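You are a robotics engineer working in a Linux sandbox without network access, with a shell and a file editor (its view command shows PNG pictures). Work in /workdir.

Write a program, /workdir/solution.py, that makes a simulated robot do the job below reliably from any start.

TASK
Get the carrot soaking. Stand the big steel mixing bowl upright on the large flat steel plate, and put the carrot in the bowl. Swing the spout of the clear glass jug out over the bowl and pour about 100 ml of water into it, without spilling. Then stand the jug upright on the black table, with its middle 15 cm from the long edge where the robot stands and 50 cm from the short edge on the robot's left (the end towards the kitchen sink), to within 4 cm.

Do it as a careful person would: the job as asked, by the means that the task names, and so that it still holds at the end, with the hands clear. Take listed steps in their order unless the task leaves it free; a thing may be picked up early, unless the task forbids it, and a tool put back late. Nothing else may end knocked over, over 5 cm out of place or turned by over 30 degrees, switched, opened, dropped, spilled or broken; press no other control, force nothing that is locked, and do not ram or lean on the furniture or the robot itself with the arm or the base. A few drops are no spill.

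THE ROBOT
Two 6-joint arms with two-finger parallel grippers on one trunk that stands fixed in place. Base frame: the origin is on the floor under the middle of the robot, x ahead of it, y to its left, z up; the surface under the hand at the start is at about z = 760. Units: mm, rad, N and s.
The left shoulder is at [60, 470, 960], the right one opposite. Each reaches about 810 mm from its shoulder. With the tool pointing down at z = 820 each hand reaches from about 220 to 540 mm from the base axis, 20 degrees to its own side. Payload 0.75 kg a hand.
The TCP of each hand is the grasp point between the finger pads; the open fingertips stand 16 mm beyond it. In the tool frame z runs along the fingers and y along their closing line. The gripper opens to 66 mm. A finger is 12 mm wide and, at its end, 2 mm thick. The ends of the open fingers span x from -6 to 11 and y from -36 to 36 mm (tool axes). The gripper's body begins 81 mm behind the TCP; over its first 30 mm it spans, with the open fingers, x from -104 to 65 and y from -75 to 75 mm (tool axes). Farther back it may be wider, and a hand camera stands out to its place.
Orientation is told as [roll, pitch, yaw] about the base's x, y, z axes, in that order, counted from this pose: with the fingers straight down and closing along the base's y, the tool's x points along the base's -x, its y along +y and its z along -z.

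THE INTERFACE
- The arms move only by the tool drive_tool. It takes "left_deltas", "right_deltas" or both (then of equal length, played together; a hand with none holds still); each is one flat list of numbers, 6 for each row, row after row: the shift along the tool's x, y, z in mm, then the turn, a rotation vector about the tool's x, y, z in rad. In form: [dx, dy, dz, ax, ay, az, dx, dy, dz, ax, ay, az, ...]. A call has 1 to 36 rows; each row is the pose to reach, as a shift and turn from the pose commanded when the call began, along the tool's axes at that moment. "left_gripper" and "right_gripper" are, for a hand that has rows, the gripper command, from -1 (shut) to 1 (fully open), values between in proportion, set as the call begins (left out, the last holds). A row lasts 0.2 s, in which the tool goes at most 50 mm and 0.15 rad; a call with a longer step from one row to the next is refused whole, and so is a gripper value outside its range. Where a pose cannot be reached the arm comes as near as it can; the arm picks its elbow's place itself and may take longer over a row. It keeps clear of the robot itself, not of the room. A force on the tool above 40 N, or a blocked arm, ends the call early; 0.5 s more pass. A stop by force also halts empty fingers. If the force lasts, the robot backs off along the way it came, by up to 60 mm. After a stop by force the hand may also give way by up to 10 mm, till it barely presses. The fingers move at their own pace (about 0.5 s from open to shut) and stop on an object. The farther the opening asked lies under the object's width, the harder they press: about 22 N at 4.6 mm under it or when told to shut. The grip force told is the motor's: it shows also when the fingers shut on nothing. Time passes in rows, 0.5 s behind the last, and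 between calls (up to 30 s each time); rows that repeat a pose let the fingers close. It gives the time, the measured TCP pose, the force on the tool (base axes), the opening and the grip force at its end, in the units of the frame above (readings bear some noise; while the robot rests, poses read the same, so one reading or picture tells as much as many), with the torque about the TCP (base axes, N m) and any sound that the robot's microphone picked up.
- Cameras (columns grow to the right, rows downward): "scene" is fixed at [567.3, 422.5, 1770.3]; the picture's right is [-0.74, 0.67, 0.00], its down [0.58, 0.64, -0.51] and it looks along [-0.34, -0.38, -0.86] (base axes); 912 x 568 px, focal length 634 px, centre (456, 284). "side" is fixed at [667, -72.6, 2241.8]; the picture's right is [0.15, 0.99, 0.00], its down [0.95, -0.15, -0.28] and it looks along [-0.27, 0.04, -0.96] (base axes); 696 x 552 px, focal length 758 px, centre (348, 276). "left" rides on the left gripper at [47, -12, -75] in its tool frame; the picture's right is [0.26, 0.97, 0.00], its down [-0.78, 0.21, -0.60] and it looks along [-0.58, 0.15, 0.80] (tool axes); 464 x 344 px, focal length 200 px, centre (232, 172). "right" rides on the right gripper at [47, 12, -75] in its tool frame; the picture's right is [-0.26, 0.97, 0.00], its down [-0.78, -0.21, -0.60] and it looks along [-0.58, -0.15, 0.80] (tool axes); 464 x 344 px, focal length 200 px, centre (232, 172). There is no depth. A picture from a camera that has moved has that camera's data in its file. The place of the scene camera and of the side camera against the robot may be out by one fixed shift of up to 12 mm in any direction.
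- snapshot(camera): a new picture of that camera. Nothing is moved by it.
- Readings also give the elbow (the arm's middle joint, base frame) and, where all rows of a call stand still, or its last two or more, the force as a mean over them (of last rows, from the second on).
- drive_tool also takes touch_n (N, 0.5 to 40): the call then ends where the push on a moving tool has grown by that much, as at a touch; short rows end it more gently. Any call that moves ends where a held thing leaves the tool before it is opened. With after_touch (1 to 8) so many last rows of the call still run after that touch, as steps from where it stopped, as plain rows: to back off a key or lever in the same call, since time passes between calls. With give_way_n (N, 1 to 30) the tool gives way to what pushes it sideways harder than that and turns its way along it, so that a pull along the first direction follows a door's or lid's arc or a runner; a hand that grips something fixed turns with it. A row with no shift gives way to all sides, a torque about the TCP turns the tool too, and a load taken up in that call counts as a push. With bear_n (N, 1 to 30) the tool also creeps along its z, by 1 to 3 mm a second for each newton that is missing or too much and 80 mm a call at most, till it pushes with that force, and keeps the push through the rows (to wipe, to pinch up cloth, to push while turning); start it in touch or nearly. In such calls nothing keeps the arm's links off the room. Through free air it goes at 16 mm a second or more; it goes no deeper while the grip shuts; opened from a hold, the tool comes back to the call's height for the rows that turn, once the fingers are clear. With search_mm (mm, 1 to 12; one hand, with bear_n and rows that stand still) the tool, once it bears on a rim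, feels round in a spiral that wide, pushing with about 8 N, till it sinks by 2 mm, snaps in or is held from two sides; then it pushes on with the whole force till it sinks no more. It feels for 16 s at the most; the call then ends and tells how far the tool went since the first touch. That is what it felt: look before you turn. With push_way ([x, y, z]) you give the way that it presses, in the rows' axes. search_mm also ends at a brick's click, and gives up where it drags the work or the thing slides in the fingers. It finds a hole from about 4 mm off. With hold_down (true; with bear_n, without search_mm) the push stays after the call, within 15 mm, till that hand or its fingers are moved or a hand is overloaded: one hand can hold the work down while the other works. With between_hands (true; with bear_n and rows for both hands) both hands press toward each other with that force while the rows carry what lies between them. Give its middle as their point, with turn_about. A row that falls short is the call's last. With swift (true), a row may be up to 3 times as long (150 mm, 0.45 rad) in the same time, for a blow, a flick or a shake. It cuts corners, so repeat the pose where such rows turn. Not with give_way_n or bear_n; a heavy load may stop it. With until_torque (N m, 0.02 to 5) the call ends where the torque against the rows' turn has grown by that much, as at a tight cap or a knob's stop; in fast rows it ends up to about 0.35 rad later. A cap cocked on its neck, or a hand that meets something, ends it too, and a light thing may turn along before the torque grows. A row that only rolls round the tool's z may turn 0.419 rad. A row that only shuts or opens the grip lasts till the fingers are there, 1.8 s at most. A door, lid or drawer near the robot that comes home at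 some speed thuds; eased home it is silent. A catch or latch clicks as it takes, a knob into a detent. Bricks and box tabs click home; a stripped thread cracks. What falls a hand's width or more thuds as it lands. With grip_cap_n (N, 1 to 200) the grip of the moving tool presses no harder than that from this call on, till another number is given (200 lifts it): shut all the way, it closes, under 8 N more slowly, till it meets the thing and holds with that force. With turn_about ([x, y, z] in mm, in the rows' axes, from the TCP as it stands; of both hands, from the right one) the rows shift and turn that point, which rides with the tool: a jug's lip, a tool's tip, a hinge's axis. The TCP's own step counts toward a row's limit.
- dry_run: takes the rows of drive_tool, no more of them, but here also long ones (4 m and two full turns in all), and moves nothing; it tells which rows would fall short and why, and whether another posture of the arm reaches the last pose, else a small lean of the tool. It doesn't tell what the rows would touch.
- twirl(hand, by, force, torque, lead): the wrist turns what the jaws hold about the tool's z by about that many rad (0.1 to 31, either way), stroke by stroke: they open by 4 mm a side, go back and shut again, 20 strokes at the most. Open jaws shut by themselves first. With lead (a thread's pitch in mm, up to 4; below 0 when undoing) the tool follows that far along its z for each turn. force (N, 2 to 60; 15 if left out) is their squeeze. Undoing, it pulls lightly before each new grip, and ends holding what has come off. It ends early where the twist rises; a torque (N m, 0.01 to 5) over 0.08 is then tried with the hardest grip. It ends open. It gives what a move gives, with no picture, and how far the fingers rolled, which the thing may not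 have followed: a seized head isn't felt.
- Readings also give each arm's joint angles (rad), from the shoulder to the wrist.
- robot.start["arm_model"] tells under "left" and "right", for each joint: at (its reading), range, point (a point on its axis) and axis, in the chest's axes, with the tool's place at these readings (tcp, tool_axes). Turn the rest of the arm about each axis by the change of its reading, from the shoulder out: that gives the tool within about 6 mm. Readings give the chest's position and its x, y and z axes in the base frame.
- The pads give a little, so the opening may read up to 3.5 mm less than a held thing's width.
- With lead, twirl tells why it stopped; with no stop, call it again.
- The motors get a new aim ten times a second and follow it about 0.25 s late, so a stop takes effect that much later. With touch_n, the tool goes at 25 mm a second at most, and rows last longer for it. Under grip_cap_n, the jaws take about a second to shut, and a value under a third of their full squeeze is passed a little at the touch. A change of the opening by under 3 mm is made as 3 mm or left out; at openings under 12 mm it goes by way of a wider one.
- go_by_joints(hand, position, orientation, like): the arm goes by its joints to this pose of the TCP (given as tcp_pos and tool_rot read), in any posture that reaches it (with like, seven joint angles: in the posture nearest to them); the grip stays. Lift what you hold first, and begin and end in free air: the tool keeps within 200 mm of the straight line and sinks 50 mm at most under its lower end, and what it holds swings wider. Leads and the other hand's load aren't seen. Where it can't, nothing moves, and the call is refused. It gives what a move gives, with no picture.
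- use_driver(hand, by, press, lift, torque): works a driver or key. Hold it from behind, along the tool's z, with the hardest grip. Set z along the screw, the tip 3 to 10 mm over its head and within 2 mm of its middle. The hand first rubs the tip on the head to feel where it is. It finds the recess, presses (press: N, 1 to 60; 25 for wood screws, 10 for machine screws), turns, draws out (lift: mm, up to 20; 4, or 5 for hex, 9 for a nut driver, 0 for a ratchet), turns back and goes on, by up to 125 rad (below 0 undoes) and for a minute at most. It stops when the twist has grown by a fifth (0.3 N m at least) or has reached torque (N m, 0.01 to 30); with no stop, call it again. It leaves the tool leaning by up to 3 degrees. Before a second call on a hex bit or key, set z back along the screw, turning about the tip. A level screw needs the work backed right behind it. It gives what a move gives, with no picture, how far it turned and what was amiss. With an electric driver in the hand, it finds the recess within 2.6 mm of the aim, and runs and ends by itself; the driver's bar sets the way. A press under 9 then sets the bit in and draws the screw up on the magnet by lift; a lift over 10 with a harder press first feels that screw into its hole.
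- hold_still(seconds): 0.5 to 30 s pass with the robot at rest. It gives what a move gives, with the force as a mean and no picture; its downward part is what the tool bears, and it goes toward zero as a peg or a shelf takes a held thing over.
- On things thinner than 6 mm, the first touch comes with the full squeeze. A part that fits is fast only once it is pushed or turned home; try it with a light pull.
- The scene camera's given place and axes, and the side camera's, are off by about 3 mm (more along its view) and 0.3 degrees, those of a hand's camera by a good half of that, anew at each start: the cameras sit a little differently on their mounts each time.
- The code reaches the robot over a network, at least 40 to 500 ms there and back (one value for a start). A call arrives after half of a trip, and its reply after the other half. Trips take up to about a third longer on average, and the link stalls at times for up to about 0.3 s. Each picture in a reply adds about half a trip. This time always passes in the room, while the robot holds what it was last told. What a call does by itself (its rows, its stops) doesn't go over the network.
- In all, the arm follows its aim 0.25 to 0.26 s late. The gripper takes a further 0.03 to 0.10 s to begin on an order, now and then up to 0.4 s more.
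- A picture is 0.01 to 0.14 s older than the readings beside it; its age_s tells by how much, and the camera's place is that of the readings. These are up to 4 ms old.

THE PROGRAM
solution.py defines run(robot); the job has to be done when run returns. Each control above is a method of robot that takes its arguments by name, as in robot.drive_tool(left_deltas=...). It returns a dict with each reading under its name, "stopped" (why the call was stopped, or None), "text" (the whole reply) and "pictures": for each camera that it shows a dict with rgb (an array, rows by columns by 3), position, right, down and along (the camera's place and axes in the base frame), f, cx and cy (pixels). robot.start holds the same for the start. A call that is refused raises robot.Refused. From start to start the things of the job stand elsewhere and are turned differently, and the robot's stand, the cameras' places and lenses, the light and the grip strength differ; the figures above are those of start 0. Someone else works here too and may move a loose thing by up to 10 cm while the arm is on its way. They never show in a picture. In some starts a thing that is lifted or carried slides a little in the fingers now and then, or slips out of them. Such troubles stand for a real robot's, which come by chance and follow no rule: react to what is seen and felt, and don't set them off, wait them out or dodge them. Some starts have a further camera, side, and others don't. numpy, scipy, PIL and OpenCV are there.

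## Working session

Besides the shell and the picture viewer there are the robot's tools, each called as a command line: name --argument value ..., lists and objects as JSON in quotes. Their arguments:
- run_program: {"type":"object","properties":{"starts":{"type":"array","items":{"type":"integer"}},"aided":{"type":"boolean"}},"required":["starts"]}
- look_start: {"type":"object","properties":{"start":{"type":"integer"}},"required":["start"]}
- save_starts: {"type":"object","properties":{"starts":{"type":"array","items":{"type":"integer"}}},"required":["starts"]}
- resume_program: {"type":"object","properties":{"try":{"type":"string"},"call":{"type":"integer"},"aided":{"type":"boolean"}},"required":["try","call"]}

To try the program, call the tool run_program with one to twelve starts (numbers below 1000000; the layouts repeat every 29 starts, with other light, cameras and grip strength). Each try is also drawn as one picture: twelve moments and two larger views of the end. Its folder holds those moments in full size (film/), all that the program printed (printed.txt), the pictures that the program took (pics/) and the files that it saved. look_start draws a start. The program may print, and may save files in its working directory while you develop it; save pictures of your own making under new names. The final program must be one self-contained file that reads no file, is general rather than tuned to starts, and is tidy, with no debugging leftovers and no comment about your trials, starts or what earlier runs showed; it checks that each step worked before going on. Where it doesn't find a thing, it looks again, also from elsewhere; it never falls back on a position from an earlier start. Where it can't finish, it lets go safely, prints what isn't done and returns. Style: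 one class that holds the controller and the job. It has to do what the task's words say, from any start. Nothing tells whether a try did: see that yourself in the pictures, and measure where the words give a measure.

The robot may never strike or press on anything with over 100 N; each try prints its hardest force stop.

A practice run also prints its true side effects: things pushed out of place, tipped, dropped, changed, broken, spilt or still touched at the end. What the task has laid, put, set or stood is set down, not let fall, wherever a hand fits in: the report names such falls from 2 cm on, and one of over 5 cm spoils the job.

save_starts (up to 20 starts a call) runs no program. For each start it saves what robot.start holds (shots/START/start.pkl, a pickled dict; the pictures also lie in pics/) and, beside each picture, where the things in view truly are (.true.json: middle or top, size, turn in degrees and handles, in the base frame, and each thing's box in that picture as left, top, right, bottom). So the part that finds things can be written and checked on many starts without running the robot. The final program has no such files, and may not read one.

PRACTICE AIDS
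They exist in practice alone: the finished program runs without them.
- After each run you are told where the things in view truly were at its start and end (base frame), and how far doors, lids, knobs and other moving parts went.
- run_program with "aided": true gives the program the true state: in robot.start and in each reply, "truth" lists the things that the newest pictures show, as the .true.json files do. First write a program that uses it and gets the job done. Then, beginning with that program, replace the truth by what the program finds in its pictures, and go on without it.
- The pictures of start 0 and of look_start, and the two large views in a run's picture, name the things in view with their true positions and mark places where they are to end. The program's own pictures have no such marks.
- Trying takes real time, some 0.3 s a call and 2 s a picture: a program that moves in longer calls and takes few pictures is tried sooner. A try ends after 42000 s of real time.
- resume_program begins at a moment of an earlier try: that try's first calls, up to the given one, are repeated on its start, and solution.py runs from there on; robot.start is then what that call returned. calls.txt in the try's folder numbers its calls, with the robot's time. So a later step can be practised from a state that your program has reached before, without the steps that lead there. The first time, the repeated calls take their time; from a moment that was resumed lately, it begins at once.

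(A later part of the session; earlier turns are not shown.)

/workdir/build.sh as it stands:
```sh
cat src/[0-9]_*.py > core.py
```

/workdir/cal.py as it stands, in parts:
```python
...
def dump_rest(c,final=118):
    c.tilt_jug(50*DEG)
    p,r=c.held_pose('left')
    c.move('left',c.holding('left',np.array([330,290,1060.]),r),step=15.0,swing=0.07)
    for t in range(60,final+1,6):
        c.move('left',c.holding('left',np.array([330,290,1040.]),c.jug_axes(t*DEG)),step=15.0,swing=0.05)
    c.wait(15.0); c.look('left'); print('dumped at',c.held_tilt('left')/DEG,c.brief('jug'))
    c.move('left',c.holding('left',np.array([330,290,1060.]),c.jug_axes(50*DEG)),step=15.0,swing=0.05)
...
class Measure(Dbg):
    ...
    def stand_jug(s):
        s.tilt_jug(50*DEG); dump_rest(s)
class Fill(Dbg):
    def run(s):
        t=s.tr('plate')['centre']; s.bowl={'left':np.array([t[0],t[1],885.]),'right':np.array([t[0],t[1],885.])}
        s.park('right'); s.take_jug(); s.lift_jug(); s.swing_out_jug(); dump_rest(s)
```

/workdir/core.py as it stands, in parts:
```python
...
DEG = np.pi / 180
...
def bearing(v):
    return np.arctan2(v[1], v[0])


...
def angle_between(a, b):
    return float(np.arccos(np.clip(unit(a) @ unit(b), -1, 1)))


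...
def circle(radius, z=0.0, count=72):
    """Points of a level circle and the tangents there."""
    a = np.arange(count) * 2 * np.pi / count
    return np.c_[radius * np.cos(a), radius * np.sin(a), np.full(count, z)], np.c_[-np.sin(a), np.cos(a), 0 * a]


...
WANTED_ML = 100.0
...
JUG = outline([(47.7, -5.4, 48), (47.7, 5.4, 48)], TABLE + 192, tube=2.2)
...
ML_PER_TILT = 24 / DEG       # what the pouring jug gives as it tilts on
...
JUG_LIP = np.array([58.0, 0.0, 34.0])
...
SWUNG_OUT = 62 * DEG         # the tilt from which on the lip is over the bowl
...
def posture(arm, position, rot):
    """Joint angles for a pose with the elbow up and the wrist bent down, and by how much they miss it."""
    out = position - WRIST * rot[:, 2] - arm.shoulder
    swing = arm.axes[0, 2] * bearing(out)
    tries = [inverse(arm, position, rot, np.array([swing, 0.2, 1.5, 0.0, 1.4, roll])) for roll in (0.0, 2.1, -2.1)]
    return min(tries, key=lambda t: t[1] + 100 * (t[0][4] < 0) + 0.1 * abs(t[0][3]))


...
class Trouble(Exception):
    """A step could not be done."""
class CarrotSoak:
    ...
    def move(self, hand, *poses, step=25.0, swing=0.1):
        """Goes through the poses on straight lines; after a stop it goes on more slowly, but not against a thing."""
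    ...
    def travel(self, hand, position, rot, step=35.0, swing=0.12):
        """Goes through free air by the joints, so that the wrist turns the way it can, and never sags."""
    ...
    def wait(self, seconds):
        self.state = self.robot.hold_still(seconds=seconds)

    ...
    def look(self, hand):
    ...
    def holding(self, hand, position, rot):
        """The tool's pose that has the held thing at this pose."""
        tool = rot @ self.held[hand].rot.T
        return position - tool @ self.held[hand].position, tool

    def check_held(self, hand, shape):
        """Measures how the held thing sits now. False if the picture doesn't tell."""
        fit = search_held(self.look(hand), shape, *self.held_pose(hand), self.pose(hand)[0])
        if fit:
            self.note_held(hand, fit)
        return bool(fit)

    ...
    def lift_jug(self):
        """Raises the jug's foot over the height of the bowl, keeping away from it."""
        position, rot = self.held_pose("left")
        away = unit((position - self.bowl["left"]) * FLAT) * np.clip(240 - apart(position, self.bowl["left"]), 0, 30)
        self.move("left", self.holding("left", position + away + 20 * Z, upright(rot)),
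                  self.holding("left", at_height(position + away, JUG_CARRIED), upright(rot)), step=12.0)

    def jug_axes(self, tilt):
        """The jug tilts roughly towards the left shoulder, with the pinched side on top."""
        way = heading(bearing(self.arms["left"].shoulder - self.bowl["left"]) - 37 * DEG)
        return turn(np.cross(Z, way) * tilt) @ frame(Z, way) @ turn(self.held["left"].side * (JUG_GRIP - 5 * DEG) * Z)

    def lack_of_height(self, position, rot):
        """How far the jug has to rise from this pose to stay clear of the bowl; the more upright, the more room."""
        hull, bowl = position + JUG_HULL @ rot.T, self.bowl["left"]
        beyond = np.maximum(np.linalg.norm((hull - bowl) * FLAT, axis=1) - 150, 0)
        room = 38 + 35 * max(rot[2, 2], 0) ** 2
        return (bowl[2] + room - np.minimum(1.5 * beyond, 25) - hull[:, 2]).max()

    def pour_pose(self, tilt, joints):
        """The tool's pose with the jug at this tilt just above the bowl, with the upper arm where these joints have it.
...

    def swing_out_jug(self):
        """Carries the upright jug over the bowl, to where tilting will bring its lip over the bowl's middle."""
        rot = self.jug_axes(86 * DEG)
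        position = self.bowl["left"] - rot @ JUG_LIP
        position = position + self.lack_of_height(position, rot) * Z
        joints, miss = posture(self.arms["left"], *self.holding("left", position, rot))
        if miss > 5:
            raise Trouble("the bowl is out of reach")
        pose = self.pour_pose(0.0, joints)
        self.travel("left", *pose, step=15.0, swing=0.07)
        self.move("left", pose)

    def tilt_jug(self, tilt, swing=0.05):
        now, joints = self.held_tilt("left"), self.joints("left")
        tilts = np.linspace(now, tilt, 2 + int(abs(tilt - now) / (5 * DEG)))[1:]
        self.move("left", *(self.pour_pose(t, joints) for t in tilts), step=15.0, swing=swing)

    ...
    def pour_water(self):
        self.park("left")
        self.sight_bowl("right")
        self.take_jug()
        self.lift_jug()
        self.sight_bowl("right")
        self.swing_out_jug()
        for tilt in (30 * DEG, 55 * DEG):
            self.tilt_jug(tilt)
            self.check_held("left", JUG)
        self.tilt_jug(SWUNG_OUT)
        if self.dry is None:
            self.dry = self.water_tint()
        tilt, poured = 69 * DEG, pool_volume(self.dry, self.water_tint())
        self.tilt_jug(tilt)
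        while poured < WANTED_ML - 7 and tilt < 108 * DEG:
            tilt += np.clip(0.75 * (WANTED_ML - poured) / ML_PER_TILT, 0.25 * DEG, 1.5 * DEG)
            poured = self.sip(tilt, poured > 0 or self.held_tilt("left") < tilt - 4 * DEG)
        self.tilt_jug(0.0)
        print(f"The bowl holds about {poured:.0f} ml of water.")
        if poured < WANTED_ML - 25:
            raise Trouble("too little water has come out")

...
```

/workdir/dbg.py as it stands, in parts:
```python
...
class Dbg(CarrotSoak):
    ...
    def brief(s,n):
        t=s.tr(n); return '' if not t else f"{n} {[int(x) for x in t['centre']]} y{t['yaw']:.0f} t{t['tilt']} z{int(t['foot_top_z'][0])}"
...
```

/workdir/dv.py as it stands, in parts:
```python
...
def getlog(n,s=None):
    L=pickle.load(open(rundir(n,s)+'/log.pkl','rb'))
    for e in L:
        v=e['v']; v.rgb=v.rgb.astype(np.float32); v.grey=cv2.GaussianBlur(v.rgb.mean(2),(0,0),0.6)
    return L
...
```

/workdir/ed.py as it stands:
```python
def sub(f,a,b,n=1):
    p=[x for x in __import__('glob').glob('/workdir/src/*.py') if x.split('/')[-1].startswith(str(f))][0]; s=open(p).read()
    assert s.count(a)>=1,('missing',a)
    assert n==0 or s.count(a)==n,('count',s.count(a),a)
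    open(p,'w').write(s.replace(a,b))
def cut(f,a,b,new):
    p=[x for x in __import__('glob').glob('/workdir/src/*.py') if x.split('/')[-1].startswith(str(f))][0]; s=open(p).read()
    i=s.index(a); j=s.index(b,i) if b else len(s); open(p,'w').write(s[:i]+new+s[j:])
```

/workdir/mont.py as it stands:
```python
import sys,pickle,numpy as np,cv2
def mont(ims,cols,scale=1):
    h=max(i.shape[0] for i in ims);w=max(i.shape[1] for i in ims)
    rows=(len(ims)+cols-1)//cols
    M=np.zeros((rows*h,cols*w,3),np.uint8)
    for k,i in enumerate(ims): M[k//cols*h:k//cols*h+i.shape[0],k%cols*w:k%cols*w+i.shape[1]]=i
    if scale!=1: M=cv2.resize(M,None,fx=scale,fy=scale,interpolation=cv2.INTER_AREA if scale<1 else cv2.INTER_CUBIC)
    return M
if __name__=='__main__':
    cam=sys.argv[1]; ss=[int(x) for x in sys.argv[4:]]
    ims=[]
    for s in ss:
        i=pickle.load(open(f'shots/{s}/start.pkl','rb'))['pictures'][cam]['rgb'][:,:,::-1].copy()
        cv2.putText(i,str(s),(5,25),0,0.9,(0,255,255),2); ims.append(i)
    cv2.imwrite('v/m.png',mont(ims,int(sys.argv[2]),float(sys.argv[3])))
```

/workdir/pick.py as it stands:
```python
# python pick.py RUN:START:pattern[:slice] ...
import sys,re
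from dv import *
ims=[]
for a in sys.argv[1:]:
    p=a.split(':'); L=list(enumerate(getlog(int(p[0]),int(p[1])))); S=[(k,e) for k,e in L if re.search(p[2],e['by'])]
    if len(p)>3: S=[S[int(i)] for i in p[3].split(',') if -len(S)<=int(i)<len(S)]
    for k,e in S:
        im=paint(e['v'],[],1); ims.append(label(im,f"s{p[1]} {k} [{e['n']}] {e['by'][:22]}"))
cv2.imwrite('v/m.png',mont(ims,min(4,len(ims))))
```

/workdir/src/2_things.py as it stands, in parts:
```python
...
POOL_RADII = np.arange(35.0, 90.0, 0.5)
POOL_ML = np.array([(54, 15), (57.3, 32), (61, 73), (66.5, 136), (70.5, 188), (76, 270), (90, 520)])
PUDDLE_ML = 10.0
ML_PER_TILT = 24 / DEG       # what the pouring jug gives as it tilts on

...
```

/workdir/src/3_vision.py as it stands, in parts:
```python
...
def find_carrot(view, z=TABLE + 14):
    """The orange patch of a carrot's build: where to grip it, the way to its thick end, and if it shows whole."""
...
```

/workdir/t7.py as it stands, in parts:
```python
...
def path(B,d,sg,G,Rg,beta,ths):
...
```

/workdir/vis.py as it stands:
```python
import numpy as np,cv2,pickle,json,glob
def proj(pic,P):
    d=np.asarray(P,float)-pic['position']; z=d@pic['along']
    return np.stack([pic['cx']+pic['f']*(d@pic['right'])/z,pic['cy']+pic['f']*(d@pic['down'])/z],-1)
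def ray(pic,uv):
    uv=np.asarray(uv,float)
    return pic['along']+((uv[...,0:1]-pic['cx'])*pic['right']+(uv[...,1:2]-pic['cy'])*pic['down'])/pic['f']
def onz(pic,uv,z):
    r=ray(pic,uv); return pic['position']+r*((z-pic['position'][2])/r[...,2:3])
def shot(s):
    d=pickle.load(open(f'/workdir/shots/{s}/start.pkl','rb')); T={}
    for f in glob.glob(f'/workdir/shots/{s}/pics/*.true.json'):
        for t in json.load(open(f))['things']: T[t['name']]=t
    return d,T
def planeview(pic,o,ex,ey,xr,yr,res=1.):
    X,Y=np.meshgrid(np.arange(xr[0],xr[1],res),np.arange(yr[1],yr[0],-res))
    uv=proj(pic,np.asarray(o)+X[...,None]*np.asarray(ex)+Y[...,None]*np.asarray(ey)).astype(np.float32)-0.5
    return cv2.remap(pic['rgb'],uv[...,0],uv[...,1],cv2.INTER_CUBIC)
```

```bash
cd /workdir; cut -c1-175 runs/029_start13/dbg.txt | grep -v "poured 0 "; echo; cut -c1-175 runs/029_start7/dbg.txt | grep -v "poured 0 " | sed -n '7,60p'
```

```text
[2 1s] locate plate [357.1 160.9 784.6] 0.91/0.93 plate [370, 170, 772] y90 t0 z760
[4 9s] plate [374.8 184.4 782. ] 0.98/0.88 plate [370, 170, 772] y90 t0 z760 stove 529
[8 15s] locate bowl [ 358.5 -115.9  882.2] 0.90/0.77 bowl [352, -129, 822] y84 t0 z760
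[15 27s] take bowl right err [1.  1.7 4. ] w 14.4 F 21.3 [ 355.9 -120.5  889.2] 0 bowl [351, -119, 828] y86 t2 z759
[17 29s] held True [  3.4 123.4  13.7] [  0.1  17.6 -54.5] tilt 1.3 [ 354.7 -115.1  931.6] bowl [352, -121, 866] y86 t1 z799
[20 32s] plate [374.  181.5 782. ] 0.98/0.98 plate [370, 170, 772] y90 t0 z760 stove 528
[22 38s] plate [375.2 181.9 782. ] 0.87/0.55 plate [370, 170, 772] y90 t0 z760 stove 528 bowl [372.4 166.3 948.3] t2.8 bowl [365, 153, 891] y88 t2 z822
[31 54s] plate [375.5 183.7 782. ] 0.74/0.37 plate [371, 172, 772] y90 t0 z760 stove 528 bowl [366.5 170.9 886.7] t0.2 bowl [360, 160, 826] y90 t0 z764
[40 69s] take carrot right err [ 0.2 -0.7 -0.7] w 26.2 F 21.0 [ 425.4 -403.3  780. ] -85 carrot [419, -381, 776] y-84 t4 z759
[61 113s] take carrot left err [-10.3  -4.6   0.6] w 26.9 F 21.3 [ 321.9 -118.8  780. ] 115 carrot [328, -160, 776] y118 t16 z756
[65 128s] sight_bowl right [353.1 173.9 882.6] 0.90/0.86 bowl [360, 160, 826] y90 t0 z764 carrot [205, 324, 945] y136 t15 z909
[76 150s] sight_bowl right [364.7 164.5 883.4] 0.83/0.82 bowl [371, 152, 826] y87 t0 z764 carrot [381, 149, 811] y133 t13 z779
[78 153s] survey [375. 446. 760.] [370. 470. 760.] [364.  381.8 956.3] 0.88/0.89 jug [386, 385, 873] y-180 t0 z760
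[80 156s] sight_bowl right [365.  163.9 883.5] 0.83/0.82 bowl [371, 152, 826] y87 t0 z764 carrot [381, 149, 811] y133 t13 z779
[82 159s] locate jug [359.9 382.7 952.6] 0.88/1.00 jug [386, 385, 873] y-180 t0 z760
[89 172s] take jug left err [ 0.9 -0.5 -1.9] w 4.2 F 20.9 [359.8 382.4 952.7] -179 jug [385, 382, 874] y-172 t1 z758
[90 172s] held True [  5.8  42.4 -11.4] [  1.    3.1 -57.2] tilt 1.3 [360.5 375.3 955.5] jug [385, 382, 874] y-172 t1 z758
[92 175s] held True [  5.7  42.8 -11.4] [  0.6   3.6 -57.2] tilt 2.1 [360.3 375.9 975.6] jug [384, 382, 894] y-172 t2 z777
[94 179s] sight_bowl right [364.8 163.1 883.9] 0.85/0.82 bowl [371, 152, 826] y87 t0 z764 carrot [381, 149, 811] y133 t13 z779
[98 189s] held True [ 1.3 41.5 -6.7] [ -9.9   3.4 -56.3] tilt 27.2 [ 429.9  247.6 1132.4] jug [436, 191, 1066] y121 t26 z917
[100 193s] held True [ 0.9 41.3 -8.5] [-13.4  -1.5 -55.7] tilt 48.3 [ 480.5  165.9 1065.8] jug [502, 86, 1031] y130 t48 z876
tilt 81.3 poured 32 jug [466, 48, 1017] y171 t82 z895
tilt 74.3 poured 27 jug [485, 42, 1018] y157 t75 z885
tilt 75.7 poured 102 jug [481, 42, 1017] y160 t76 z886
The bowl holds about 102 ml of water.
[141 267s] STOP drive_tool stopped in row 3 (left hand): the force on the tool passed its limit at 40 N  [-15.4, 7.5, -9.5] [-0.5, -0.9, 0.1]
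dumped at 114.54884173234024 jug [360, 223, 1105] y-121 t117 z959
Done.

[22 33s] plate [323.4 169.5 782. ] 0.89/0.48 plate [331, 180, 772] y91 t0 z760 stove 513 bowl [304.6 144.1 951.1] t1.9 bowl [310, 153, 891] y4 t2 z822
[31 50s] plate [330.7 176.3 782. ] 0.70/0.33 plate [332, 184, 772] y91 t0 z760 stove 513 bowl [316.4 160.1 888.2] t0.8 bowl [322, 170, 826] y5 t0 z764
Trying to put the carrot in the bowl: the carrot is no longer where it was.
[45 80s] sight_bowl left [316.8 159.8 887.2] 0.92/0.90 bowl [322, 170, 826] y5 t0 z764 carrot [291, -393, 776] y108 t0 z760
[52 91s] take carrot right err [ 1.  -0.2 -0.4] w 27.1 F 31.9 [ 278.7 -365.3  780. ] 108 carrot [296, -392, 776] y105 t0 z760
[70 127s] take carrot left err [ 0.8 -1.8  0.8] w 25.3 F 32.4 [ 302.7 -124.   780. ] 111 carrot [307, -144, 776] y112 t0 z760
[74 142s] sight_bowl right [319.9 176.9 885.6] 0.93/0.79 bowl [322, 170, 826] y5 t0 z764 carrot [165, 346, 935] y130 t12 z904
[85 162s] sight_bowl right [326.9 167.5 885.2] 0.86/0.77 bowl [328, 160, 826] y4 t0 z764 carrot [341, 148, 801] y132 t72 z762
[87 164s] survey [375.8 467.6 760. ] [370. 470. 760.] [359.7 388.  954.7] 0.97/1.00 jug [386, 385, 873] y-180 t0 z760
[89 166s] sight_bowl right [326.1 168.3 885.4] 0.85/0.79 bowl [328, 160, 826] y4 t0 z764 carrot [341, 148, 801] y132 t72 z762
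[91 168s] locate jug [359.6 385.3 954.1] 0.96/1.00 jug [386, 385, 873] y-180 t0 z760
[98 180s] take jug left err [ 0.6  0.  -1.1] w 3.7 F 31.6 [358.9 384.6 955.3] -179 jug [384, 384, 874] y-174 t1 z758
[99 180s] held True [ 6.  44.5 -8.9] [  0.6   2.1 -57.3] tilt 1.9 [357.2 379.3 956.1] jug [384, 384, 874] y-174 t1 z758
[101 182s] held True [  6.6  44.  -10. ] [  0.8   2.1 -57.3] tilt 3.5 [356.6 377.4 977.6] jug [380, 384, 894] y-172 t3 z774
[102 182s] STOP drive_tool stopped in row 8 (left hand): the held thing left the tool; the commanded pose is now the measured one [-5.8, 2.2, -3.7] [1.4, -6.5, -1.8]
Trying to pour the water: the jug has slipped out of the fingers.
[110 207s] sight_bowl right [325.8 168.1 885.1] 0.86/0.79 bowl [328, 160, 826] y4 t0 z764 carrot [341, 148, 801] y132 t72 z762
[112 209s] locate jug [362.1 393.2 953.3] 0.97/1.00 jug [388, 397, 873] y-170 t0 z760
[119 222s] take jug left err [ 0.3 -0.1 -1. ] w 3.7 F 32.4 [361.6 392.5 955.3] -170 jug [387, 396, 873] y-164 t0 z759
[120 222s] held True [ 5.  45.2 -8.4] [  1.2   2.5 -57.2] tilt 1.7 [360.1 387.9 955.6] jug [387, 396, 873] y-164 t0 z759
[122 224s] held True [  5.2  44.2 -10. ] [  0.9   2.4 -57.2] tilt 3.4 [360.3 387.3 977.8] jug [382, 397, 894] y-163 t3 z775
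[124 228s] sight_bowl right [325.8 168.2 885.4] 0.88/0.79 bowl [328, 160, 826] y4 t0 z764 carrot [341, 148, 801] y132 t72 z762
[128 237s] held True [  5.4  41.1 -11.1] [ -0.7  -0.6 -57.3] tilt 25.4 [ 390.7  231.2 1141.7] jug [404, 178, 1078] y123 t26 z929
[130 241s] held True [  5.7  40.6 -12.1] [ -0.3  -1.9 -57.3] tilt 52.8 [ 409.1  140.8 1073.5] jug [421, 60, 1047] y126 t54 z894
tilt 77.8 poured 10 jug [377, 24, 1018] y162 t79 z890
tilt 77.4 poured 66 jug [382, 20, 1020] y161 t79 z892
tilt 78.5 poured 87 jug [380, 19, 1020] y163 t80 z894
tilt 78.9 poured 104 jug [379, 19, 1020] y164 t80 z895
The bowl holds about 104 ml of water.
dumped at 114.32258395689927 jug [346, 225, 1099] y-139 t116 z953
Done.
```

```bash
cd /workdir && cat > t24.py <<'E'
from dv import *
L=getlog(29,13)
print([(e['n'],[int(x) for x in e['T']['steel mixing bowl']['centre'][:2]]) for e in L[-14:]])
E
python t24.py; ls runs/029_start13/film; python pick.py 29:13:check_held:2,3,4 29:13:water_tint:0,-3,-2,-1 29:13:dump
```

```text
[(100, [371, 152]), (102, [371, 152]), (103, [371, 152]), (107, [371, 152]), (110, [371, 152]), (113, [371, 152]), (116, [371, 152]), (119, [371, 152]), (122, [371, 152]), (125, [371, 152]), (128, [371, 152]), (131, [371, 152]), (137, [371, 152]), (154, [286, 214])]
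00_0s.png
01_21s.png
02_38s.png
03_61s.png
04_82s.png
05_101s.png
06_121s.png
07_144s.png
08_172s.png
09_221s.png
10_261s.png
11_309s.png
```

View /workdir/v/m.png

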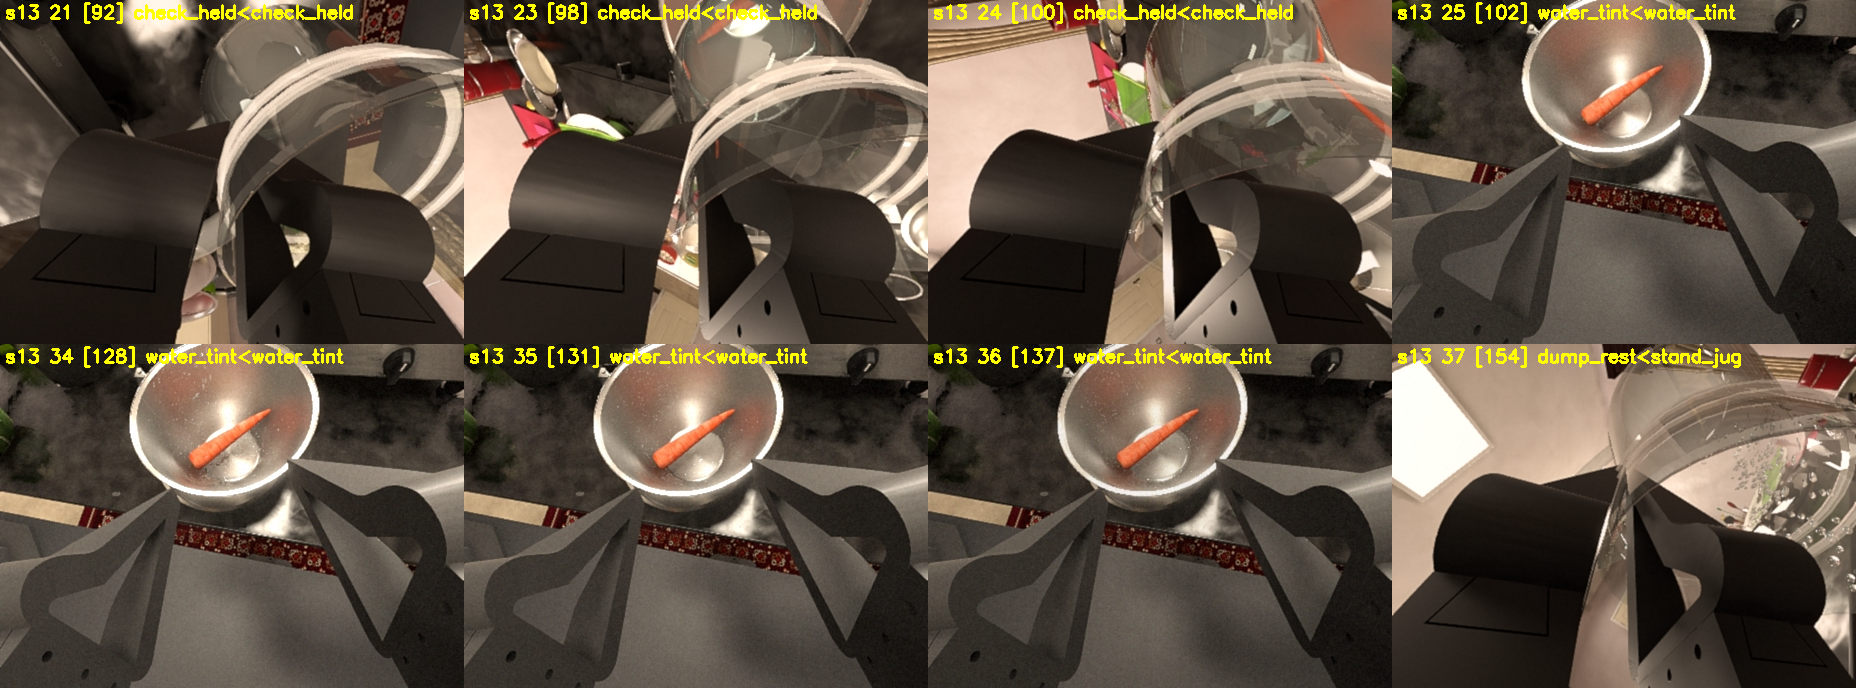

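```bash
cd /workdir && cat > t25.py <<'E'
from dv import *
for r,s in [(22,18),(22,20),(23,6),(23,1),(23,4),(23,2),(23,27),(29,13),(29,7),(29,17),(29,26),(29,28)]:
    L=[e for e in getlog(r,s) if 'water_tint' in e['by']]
    out=[]
    for e in (L[0],L[2],max(L,key=lambda e:-e['held']['left'][1][2,2])):
        p,R=e['held']['left']; ring=p+circle(50,28)[0]@R.T; low=ring[np.argmin(ring[:,2])]; lip=p+R@JUG_LIP
        t=e['T']['glass jug']; b=e['T']['steel mixing bowl']
        out.append(f"t{angle_between(R[:,2],Z)/DEG:.0f} lip{np.int32(lip-e['bowl']['left'])}")
    mid=p+R@[-26.4,0,-79]-e['bowl']['left']
    print(r,s,*out,'mid est',np.int32(mid[:2]),'true',np.int32(np.array(t['centre'])-b['centre'])[:2],'roll %.0f'%(np.arcsin(R[2,1])/DEG),'bowl',b['centre'][:2])
E
python t25.py; grep -h "held\|take jug" runs/029_start{17,26,28}/dbg.txt | cut -c1-130; grep -h -B1 -A1 "STOP" runs/029_start{26,28}/dbg.txt | cut -c1-150; for s in 17 26 28; do grep "^tilt" runs/029_start$s/dbg.txt | tail -6 | awk '{printf "%s/%s:%s  ",$2,$10,$4}'; echo; done
```

```text
22 18 t62 lip[ 34  16 137] t69 lip[ 26   2 102] t82 lip[  4 -13  62] mid est [  39 -135] true [  37 -152] roll 26 bowl [386.0, 36.0]
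22 20 t62 lip[ 35  20 135] t69 lip[ 28   5 106] t85 lip[ -1 -11  56] mid est [  38 -129] true [  38 -154] roll 26 bowl [385.0, 81.0]
23 6 t62 lip[ 64  12 126] t70 lip[45 -1 95] t86 lip[-7 -9 53] mid est [  38 -123] true [  18 -119] roll 26 bowl [360.0, 153.0]
23 1 t62 lip[ 37  14 137] t70 lip[ 25   0 103] t84 lip[-10  -8  57] mid est [  20 -129] true [  14 -155] roll 26 bowl [334.0, 86.0]
23 4 t62 lip[ 23  16 139] t70 lip[ 12   2 108] t87 lip[-29  -2  52] mid est [ -62 -120] true [ -69 -132] roll -26 bowl [379.0, 85.0]
23 2 t62 lip[ 32  18 137] t70 lip[ 23   4 107] t86 lip[-10  -7  54] mid est [  19 -126] true [  -6 -122] roll 26 bowl [373.0, 27.0]
23 27 t62 lip[ 24  25 141] t69 lip[ 17  10 105] t85 lip[-6 -9 60] mid est [  40 -124] true [  50 -127] roll 26 bowl [415.0, 71.0]
29 13 t62 lip[ 82  22 124] t70 lip[65 11 92] t81 lip[38  2 65] mid est [  94 -112] true [  95 -104] roll 26 bowl [371.0, 152.0]
29 7 t62 lip[ 50  15 130] t70 lip[33  1 98] t79 lip[ 18 -12  74] mid est [  61 -136] true [  51 -141] roll 25 bowl [328.0, 160.0]
29 17 t62 lip[ 37  13 138] t70 lip[ 21   1 100] t79 lip[ 5 -9 75] mid est [ -25 -137] true [ -28 -145] roll -26 bowl [362.0, 108.0]
29 26 t62 lip[ 48  15 134] t71 lip[33  3 98] t82 lip[ 6 -4 64] mid est [  49 -125] true [  59 -128] roll 26 bowl [359.0, 107.0]
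29 28 t62 lip[ 40  12 137] t70 lip[ 29  -2 102] t86 lip[ 1 -7 55] mid est [ -44 -123] true [ -49 -133] roll -26 bowl [356.0, 7.0]
[15 25s] held True [  0.1 121.8  13.9] [ -1.3  19.1 -54. ] tilt 1.7 [ 352.7 -151.3  922.6] bowl [359, -146, 863] y91 t1 z797
[64 128s] take jug left err [-1.   0.5 -1.5] w 4.6 F 30.5 [352.9 329.4 956.2] -80 jug [347, 358, 873] y-72 t0 z760
[65 128s] held True [ 5.2 45.8 -9.3] [  0.5   4.2 -57.1] tilt 0.4 [356.  332.6 957.2] jug [347, 358, 873] y-72 t0 z760
[67 130s] held True [ 4.4 45.6 -8.3] [ -0.8   4.4 -57.1] tilt 2.3 [353.7 333.6 976.5] jug [342, 363, 894] y-73 t3 z776
[74 147s] held True [  2.5  44.4 -11.4] [ -0.    3.7 -57.2] tilt 28.2 [ 371.   185.4 1139.9] jug [362, 128, 1075] y66 t27 z926
[76 151s] held True [  2.3  43.1 -15.4] [  0.3  -3.8 -57.2] tilt 46.6 [ 389.9   99.2 1087.5] jug [379, 21, 1049] y51 t47 z893
[15 24s] held True [  4.2 122.7  13.4] [ -1.   19.5 -53.9] tilt 1.3 [ 336.8 -153.8  926.1] bowl [340, -150, 863] y90 t0 z799
[69 126s] take jug left err [-1.7 -2.1 -1.4] w 4.6 F 21.0 [326.8 351.2 950.5] 2 jug [305, 348, 873] y5 t0 z760
[70 126s] held True [  3.6  46.  -11. ] [  0.2   4.3 -57.1] tilt 0.8 [327.5 351.8 952.9] jug [305, 348, 873] y5 t0 z760
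[72 128s] held True [  4.8  45.5 -11.4] [ -0.2   3.7 -57.2] tilt 1.6 [324.8 354.4 975.9] jug [301, 350, 897] y6 t0 z784
[78 143s] held True [  5.7  42.  -13.2] [  1.4   0.5 -57.3] tilt 26.0 [ 416.4  192.  1143. ] jug [430, 136, 1080] y121 t25 z932
[80 147s] held True [  3.8  39.3 -14.9] [ -5.1  -2.1 -57. ] tilt 50.5 [ 426.8   97.9 1084.9] jug [438, 16, 1055] y127 t52 z901
[19 37s] held True [  4.4 122.3  11.2] [ -0.1  18.7 -54.1] tilt 0.5 [ 341.9 -277.5  926.2] bowl [342, -274, 866] y-91 t0 z803
[72 172s] take jug left err [-0.4 -1.7 -1.7] w 4.8 F 33.2 [285.2 298.9 952.5] -95 jug [294, 320, 873] y-88 t0 z760
[73 172s] held True [ 5.1 45.3 -9.9] [  1.    3.4 -57.2] tilt 0.9 [289.4 299.4 953.4] jug [294, 320, 873] y-88 t0 z760
[75 176s] held True [  4.9  45.  -11. ] [  1.4   3.8 -57.2] tilt 2.5 [288.3 301.  978.2] jug [291, 323, 898] y-88 t1 z782
[82 196s] held True [  4.2  42.3 -11.7] [  0.7   1.2 -57.3] tilt 26.5 [ 348.5   99.8 1146. ] jug [335, 41, 1081] y58 t26 z932
[84 201s] held True [  4.3  41.6 -13.5] [ -0.   -3.6 -57.2] tilt 49.0 [ 365.5   -1.1 1082.5] jug [349, -83, 1046] y42 t49 z890
The bowl holds about 102 ml of water.
[142 253s] STOP drive_tool stopped in row 4 (left hand): the force on the tool passed its limit at 40 N  [-15.1, 10.6, -13.1] [0.4, -0.2, -0.6]
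dumped at 114.33366529806102 jug [352, 223, 1102] y-131 t115 z956
--
The bowl holds about 103 ml of water.
[134 304s] STOP drive_tool stopped in row 3 (left hand): the force on the tool passed its limit at 40 N  [-16.4, 15.7, -15.3] [0.1, -0.9, -0.6]
[135 305s] STOP drive_tool stopped in row 5 (left hand): the force on the tool passed its limit at 40 N  [-16.7, 15.8, -12.4] [-0.4, 0.6, 0.4]
dumped at 114.80888054268118 jug [313, 222, 1098] y-34 t115 z952
71.5/t73:0  72.4/t74:0  74.2/t76:10  75.6/t77:0  77.5/t79:51  78.6/t80:96  
82.5/t84:10  75.8/t77:0  77.1/t79:27  78.7/t80:78  79.4/t81:92  80.0/t81:102  
80.9/t82:0  82.2/t83:0  84.1/t85:0  85.6/t87:10  78.7/t80:69  79.6/t81:103  
```

```bash
cd /workdir && cat > solution.py <<'E'
import sys; sys.path.insert(0,'/workdir')
import cal,dbg
def run(robot): dbg.run(robot,cal.Fill)
E
python - <<'E'
s=open('/workdir/cal.py').read()
s=s.replace("s.lift_jug(); s.swing_out_jug(); dump_rest(s)","s.lift_jug(); pour_out(s)")
s+='''
def pour_out(c,final=118):
    c.travel('left',*c.holding('left',np.array([330,340,1110.]),c.jug_axes(0)),step=15.0,swing=0.07)
    for t in range(20,final+1,14):
        c.move('left',c.holding('left',np.array([330,340,1110. if t<60 else 1060.]),c.jug_axes(t*DEG)),step=15.0,swing=0.06)
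    c.wait(15.0); c.look('left'); print('dumped at',c.brief('jug'))
'''
s=s.replace("s.tilt_jug(50*DEG); dump_rest(s)","pour_out(s)")
open('/workdir/cal.py','w').write(s)
E
python -c "import cal"
```

```text
(no output)
```

run_program --starts '[7,17,26,28,1]' --aided true

```text
start 7: the program ran to its end; ended at 56 s after 24 calls; force stops 0; side effects: jug tipped; spilled 309 ml or g; jug is still touched; something was spilt; picture: runs/030_start7/film.png
truly, at the start (base frame, mm): steel mixing bowl middle [358.0, -111.0, 822.0], turned 2.0 degrees; large steel plate middle [331.0, 180.0, 772.0], turned 91.0 degrees; carrot middle [291.0, -393.0, 776.0], turned 108.0 degrees; glass jug middle [386.0, 385.0, 873.0], turned -180.0 degrees; black glass table top [350.0, 0.0, 760.0], turned 90.0 degrees; big burner knob middle [510.0, -97.0, 843.0], turned to 0.0 degrees (shut 0.0, open 160.0); small burner knob middle [510.0, 263.0, 843.0], turned to 0.0 degrees (shut 0.0, open 160.0); banana leaf middle [659.0, -97.0, 950.0], its own corners [[721.0, -199.0, 954.0], [702.0, 14.0, 955.0], [598.0, 5.0, 959.0], [616.0, -208.0, 958.0]], 100% lying open; white plate middle [685.0, -97.0, 944.0], turned 90.0 degrees
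truly, at the end (base frame, mm): steel mixing bowl middle [358.0, -111.0, 822.0], turned 2.0 degrees; large steel plate middle [331.0, 180.0, 772.0], turned 91.0 degrees; carrot middle [291.0, -393.0, 776.0], turned 108.0 degrees; glass jug middle [357.0, 274.0, 1118.0], turned -120.0 degrees; black glass table top [350.0, 0.0, 760.0], turned 90.0 degrees; small burner knob middle [510.0, 263.0, 843.0], turned to 0.0 degrees (shut 0.0, open 160.0); idli pot lid middle [578.0, 570.0, 909.0], turned 90.0 degrees; canister lid middle [560.0, -650.0, 832.0], turned 90.0 degrees; batter tub middle [555.0, -375.0, 813.0], turned 90.0 degrees; idli pot middle [578.0, 570.0, 821.0], turned 118.0 degrees; idli dish middle [545.0, -525.0, 778.0], turned 90.0 degrees; cauliflower middle [330.0, 715.0, 826.0], turned 90.0 degrees; mixer plug middle [305.0, -790.0, 794.0], turned 90.0 degrees
truly, parts that move: big burner knob turns from 0 (shut) to 160 (open) degrees: 0 at the start, 0 to 0 on the way, 0 at the end; small burner knob turns from 0 (shut) to 160 (open) degrees: 0 at the start, 0 to 0 on the way, 0 at the end
dumped at jug [357, 274, 1118] y-120 t105 z992

start 17: the program ran to its end; ended at 65 s after 25 calls; force stops 0; side effects: jug tipped; spilled 295 ml or g; jug is still touched; something was spilt; picture: runs/030_start17/film.png
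truly, at the start (base frame, mm): steel mixing bowl middle [360.0, -150.0, 822.0], turned 90.0 degrees; large steel plate middle [370.0, 120.0, 772.0], turned 90.0 degrees; carrot middle [371.0, -408.0, 776.0], turned -77.0 degrees; glass jug middle [346.0, 357.0, 873.0], turned -81.0 degrees; black glass table top [350.0, -50.0, 760.0], turned 90.0 degrees; small burner knob middle [510.0, 213.0, 843.0], turned to 0.0 degrees (shut 0.0, open 160.0); big burner knob middle [510.0, -147.0, 843.0], turned to 0.0 degrees (shut 0.0, open 160.0); banana leaf middle [659.0, -147.0, 950.0], its own corners [[721.0, -249.0, 954.0], [702.0, -36.0, 955.0], [598.0, -45.0, 959.0], [616.0, -258.0, 958.0]], 100% lying open
truly, at the end (base frame, mm): steel mixing bowl middle [360.0, -150.0, 822.0], turned 90.0 degrees; large steel plate middle [370.0, 120.0, 772.0], turned 90.0 degrees; carrot middle [371.0, -408.0, 776.0], turned -77.0 degrees; glass jug middle [335.0, 273.0, 1126.0], turned -56.0 degrees; black glass table top [350.0, -50.0, 760.0], turned 90.0 degrees; small burner knob middle [510.0, 213.0, 843.0], turned to 0.0 degrees (shut 0.0, open 160.0); idli pot lid middle [578.0, 520.0, 909.0], turned 90.0 degrees; idli pot middle [578.0, 520.0, 821.0], turned 118.0 degrees; batter tub middle [555.0, -425.0, 813.0], turned 90.0 degrees; cauliflower middle [330.0, 665.0, 826.0], turned 90.0 degrees; idli dish middle [545.0, -575.0, 778.0], turned 90.0 degrees; canister lid middle [560.0, -700.0, 832.0], turned 90.0 degrees
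truly, parts that move: small burner knob turns from 0 (shut) to 160 (open) degrees: 0 at the start, 0 to 0 on the way, 0 at the end; big burner knob turns from 0 (shut) to 160 (open) degrees: 0 at the start, 0 to 0 on the way, 0 at the end
dumped at jug [335, 273, 1126] y-56 t111 z991

start 26: the program ran to its end; ended at 65 s after 26 calls; force stops 0; side effects: jug tipped; spilled 285 ml or g; jug is still touched; something was spilt; picture: runs/030_start26/film.png
truly, at the start (base frame, mm): steel mixing bowl middle [339.0, -152.0, 822.0], turned 89.0 degrees; large steel plate middle [370.0, 120.0, 772.0], turned 90.0 degrees; carrot middle [285.0, -337.0, 776.0], turned 176.0 degrees; glass jug middle [303.0, 348.0, 873.0], turned 2.0 degrees; black glass table top [350.0, -50.0, 760.0], turned 90.0 degrees; big burner knob middle [510.0, -147.0, 843.0], turned to 0.0 degrees (shut 0.0, open 160.0); small burner knob middle [510.0, 213.0, 843.0], turned to 0.0 degrees (shut 0.0, open 160.0); banana leaf middle [659.0, -147.0, 950.0], its own corners [[721.0, -249.0, 954.0], [702.0, -36.0, 955.0], [598.0, -45.0, 959.0], [616.0, -258.0, 958.0]], 100% lying open
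truly, at the end (base frame, mm): steel mixing bowl middle [339.0, -152.0, 822.0], turned 89.0 degrees; large steel plate middle [370.0, 120.0, 772.0], turned 90.0 degrees; carrot middle [285.0, -337.0, 776.0], turned 176.0 degrees; glass jug middle [349.0, 282.0, 1132.0], turned -127.0 degrees; black glass table top [350.0, -50.0, 760.0], turned 90.0 degrees; small burner knob middle [510.0, 213.0, 843.0], turned to 0.0 degrees (shut 0.0, open 160.0); idli pot lid middle [578.0, 520.0, 909.0], turned 90.0 degrees; batter tub middle [555.0, -425.0, 813.0], turned 90.0 degrees; idli pot middle [578.0, 520.0, 821.0], turned 118.0 degrees; cauliflower middle [330.0, 665.0, 826.0], turned 90.0 degrees; idli dish middle [545.0, -575.0, 778.0], turned 90.0 degrees; canister lid middle [560.0, -700.0, 832.0], turned 90.0 degrees
truly, parts that move: big burner knob turns from 0 (shut) to 160 (open) degrees: 0 at the start, 0 to 0 on the way, 0 at the end; small burner knob turns from 0 (shut) to 160 (open) degrees: 0 at the start, 0 to 0 on the way, 0 at the end
dumped at jug [349, 282, 1132] y-127 t115 z990

start 28: the program ran to its end; ended at 78 s after 27 calls; force stops 0; side effects: jug tipped; spilled 282 ml or g; jug is still touched; something was spilt; picture: runs/030_start28/film.png
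truly, at the start (base frame, mm): steel mixing bowl middle [346.0, -279.0, 822.0], turned -93.0 degrees; large steel plate middle [355.0, 1.0, 772.0], turned 88.0 degrees; carrot middle [306.0, -539.0, 776.0], turned -1.0 degrees; glass jug middle [291.0, 320.0, 873.0], turned -96.0 degrees; black glass table top [350.0, -150.0, 760.0], turned 90.0 degrees; small burner knob middle [510.0, 113.0, 843.0], turned to 0.0 degrees (shut 0.0, open 160.0); big burner knob middle [510.0, -247.0, 843.0], turned to 0.0 degrees (shut 0.0, open 160.0); banana leaf middle [659.0, -247.0, 950.0], its own corners [[721.0, -349.0, 954.0], [702.0, -136.0, 955.0], [598.0, -145.0, 959.0], [616.0, -358.0, 958.0]], 100% lying open; white plate middle [685.0, -247.0, 944.0], turned 90.0 degrees
truly, at the end (base frame, mm): steel mixing bowl middle [346.0, -279.0, 822.0], turned -93.0 degrees; large steel plate middle [355.0, 1.0, 772.0], turned 88.0 degrees; carrot middle [306.0, -539.0, 776.0], turned -1.0 degrees; glass jug middle [316.0, 273.0, 1123.0], turned -59.0 degrees; black glass table top [350.0, -150.0, 760.0], turned 90.0 degrees; idli pot lid middle [578.0, 420.0, 909.0], turned 90.0 degrees; cauliflower middle [330.0, 565.0, 826.0], turned 90.0 degrees; idli pot middle [578.0, 420.0, 821.0], turned 118.0 degrees; small burner knob middle [510.0, 113.0, 843.0], turned to 0.0 degrees (shut 0.0, open 160.0); batter tub middle [555.0, -525.0, 813.0], turned 90.0 degrees; big burner knob middle [510.0, -247.0, 843.0], turned to 0.0 degrees (shut 0.0, open 160.0)
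truly, parts that move: small burner knob turns from 0 (shut) to 160 (open) degrees: 0 at the start, 0 to 0 on the way, 0 at the end; big burner knob turns from 0 (shut) to 160 (open) degrees: 0 at the start, 0 to 0 on the way, 0 at the end
dumped at jug [316, 273, 1123] y-59 t113 z983

start 1: the program ran to its end; ended at 58 s after 24 calls; force stops 0; side effects: jug tipped; spilled 352 ml or g; jug is still touched; something was spilt; picture: runs/030_start1/film.png
truly, at the start (base frame, mm): steel mixing bowl middle [360.0, -200.0, 822.0], turned 90.0 degrees; large steel plate middle [331.0, 76.0, 772.0], turned 4.0 degrees; carrot middle [334.0, -441.0, 776.0], turned -91.0 degrees; glass jug middle [297.0, 310.0, 873.0], turned 179.0 degrees; black glass table top [350.0, -100.0, 760.0], turned 90.0 degrees; big burner knob middle [510.0, -197.0, 843.0], turned to 0.0 degrees (shut 0.0, open 160.0); small burner knob middle [510.0, 163.0, 843.0], turned to 0.0 degrees (shut 0.0, open 160.0); banana leaf middle [659.0, -197.0, 950.0], its own corners [[721.0, -299.0, 954.0], [702.0, -86.0, 955.0], [598.0, -95.0, 959.0], [616.0, -308.0, 958.0]], 100% lying open; white plate middle [685.0, -197.0, 944.0], turned 90.0 degrees
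truly, at the end (base frame, mm): steel mixing bowl middle [360.0, -200.0, 822.0], turned 90.0 degrees; large steel plate middle [331.0, 76.0, 772.0], turned 4.0 degrees; carrot middle [334.0, -441.0, 776.0], turned -91.0 degrees; glass jug middle [342.0, 265.0, 1121.0], turned -156.0 degrees; black glass table top [350.0, -100.0, 760.0], turned 90.0 degrees; idli pot lid middle [578.0, 470.0, 909.0], turned 90.0 degrees; small burner knob middle [510.0, 163.0, 843.0], turned to 0.0 degrees (shut 0.0, open 160.0); cauliflower middle [330.0, 615.0, 826.0], turned 90.0 degrees; idli pot middle [578.0, 470.0, 821.0], turned 118.0 degrees; batter tub middle [555.0, -475.0, 813.0], turned 90.0 degrees
truly, parts that move: big burner knob turns from 0 (shut) to 160 (open) degrees: 0 at the start, 0 to 0 on the way, 0 at the end; small burner knob turns from 0 (shut) to 160 (open) degrees: 0 at the start, 0 to 0 on the way, 0 at the end
dumped at jug [342, 265, 1121] y-156 t111 z979
```

```bash
cd /workdir && cat > e6.py <<'E'
from ed import *
sub(2,"(54, 15), (57.3, 32), (61, 73), (66.5, 136), (70.5, 188), (76, 270), (90, 520)","(54, 15), (57.3, 35), (61, 75), (63.5, 105), (66.5, 137), (70.5, 170), (90, 450)")
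sub(2,"ML_PER_TILT = 24 / DEG ","ML_PER_TILT = 38 / DEG ")
sub(6,"np.clip(0.75 * (WANTED_ML - poured) / ML_PER_TILT, 0.25 * DEG, 1.5 * DEG)","np.clip(0.85 * (WANTED_ML - poured) / ML_PER_TILT, 0.2 * DEG, 1.25 * DEG)")
cut(6,"    def swing_out_jug","    def tilt_jug",'''    def pour_posture(self):
        """The joint angles that have the pouring jug's lip over the bowl's middle."""
        rot = self.jug_axes(84 * DEG)
        position = self.bowl["left"] - rot @ JUG_LIP
        position = position + self.lack_of_height(position, rot) * Z
        joints, miss = posture(self.arms["left"], *self.holding("left", position, rot))
        if miss > 5:
            raise Trouble("the bowl is out of reach")
        return joints

    def swing_out_jug(self):
        """Carries the jug over the bowl and tilts it until its spout is out, aiming anew as it shifts in the fingers."""
        pose = self.pour_pose(0.0, self.pour_posture())
        self.travel("left", *pose, step=15.0, swing=0.07)
        self.move("left", pose)
        for tilt in (30 * DEG, 55 * DEG):
            self.tilt_jug(tilt)
            self.check_held("left", JUG)
        joints = self.pour_posture()
        joints[1] = max(joints[1], self.joints("left")[1])
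        self.move("left", self.pour_pose(SWUNG_OUT, joints), step=8.0, swing=0.03)

''')
sub(6,'''        for tilt in (30 * DEG, 55 * DEG):
            self.tilt_jug(tilt)
            self.check_held("left", JUG)
        self.tilt_jug(SWUNG_OUT)
''','')
sub(6,"tilt, poured = 69 * DEG,","tilt, poured = 70 * DEG,")
E
python e6.py; sh build.sh; python pick.py 23:27:carrot:0,1,2,3 29:7:^.*_carrot.:0,1,2,3,4,5 29:13:^.*_carrot.:-2,-1; cat > t26.py <<'E'
from dv import *
for r,s in [(23,27),(29,7),(29,13)]:
    for k,e in enumerate(getlog(r,s)):
        if 'carrot' in e['by'].split('<')[0]:
            t=e['T']['carrot']; c=find_carrot(e['v'])
            print(r,s,k,e['hand'],e['by'][:12],t['centre'][:2],t['yaw'],c and f"{c.position[:2]} way {bearing(c.way)/DEG:.0f} whole {c.whole} L {c.length:.0f} A {c.area:.0f}")
E
python t26.py
```

```text
23 27 9 right locate_carro [378.0, -489.0] -113.0 [ 361.9 -519.3] way -114 whole True L 143 A 4257
23 27 10 right take_carrot< [378.0, -489.0] -113.0 None
23 27 12 right locate_carro [378.0, -489.0] -113.0 [ 361.7 -520.4] way -113 whole True L 140 A 3533
23 27 13 right take_carrot< [378.0, -489.0] -113.0 [ 357.6 -517.3] way -113 whole True L 149 A 2798
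29 7 9 right locate_carro [291.0, -393.0] 108.0 [ 294.7 -403. ] way -68 whole False L 150 A 2284
29 7 10 right locate_carro [291.0, -393.0] 108.0 [ 295.6 -411.7] way -67 whole True L 155 A 2633
29 7 11 right take_carrot< [291.0, -393.0] 108.0 [ 270.4 -373.1] way 111 whole True L 169 A 1910
29 7 13 right locate_carro [291.0, -393.0] 108.0 [ 285.3 -368.5] way 107 whole True L 161 A 3997
29 7 14 right take_carrot< [291.0, -393.0] 108.0 [ 278.7 -365.3] way 108 whole True L 152 A 3734
29 7 15 left locate_carro [306.0, -144.0] 112.0 [ 308.9 -125. ] way 112 whole True L 160 A 4504
29 7 16 left take_carrot< [306.0, -144.0] 112.0 [ 302.7 -124. ] way 111 whole True L 153 A 4013
29 13 9 right locate_carro [415.0, -381.0] -84.0 [ 429.6 -416.1] way -83 whole False L 115 A 3285
29 13 10 right locate_carro [415.0, -381.0] -84.0 [ 425.1 -398.3] way -85 whole True L 162 A 4494
29 13 11 right take_carrot< [415.0, -381.0] -84.0 [ 425.4 -403.3] way -85 whole True L 157 A 4043
29 13 12 left locate_carro [338.0, -156.0] 116.0 [ 320.6 -129.5] way 116 whole True L 161 A 4357
29 13 13 left take_carrot< [338.0, -156.0] 116.0 [ 321.9 -118.8] way 115 whole True L 147 A 3926
```

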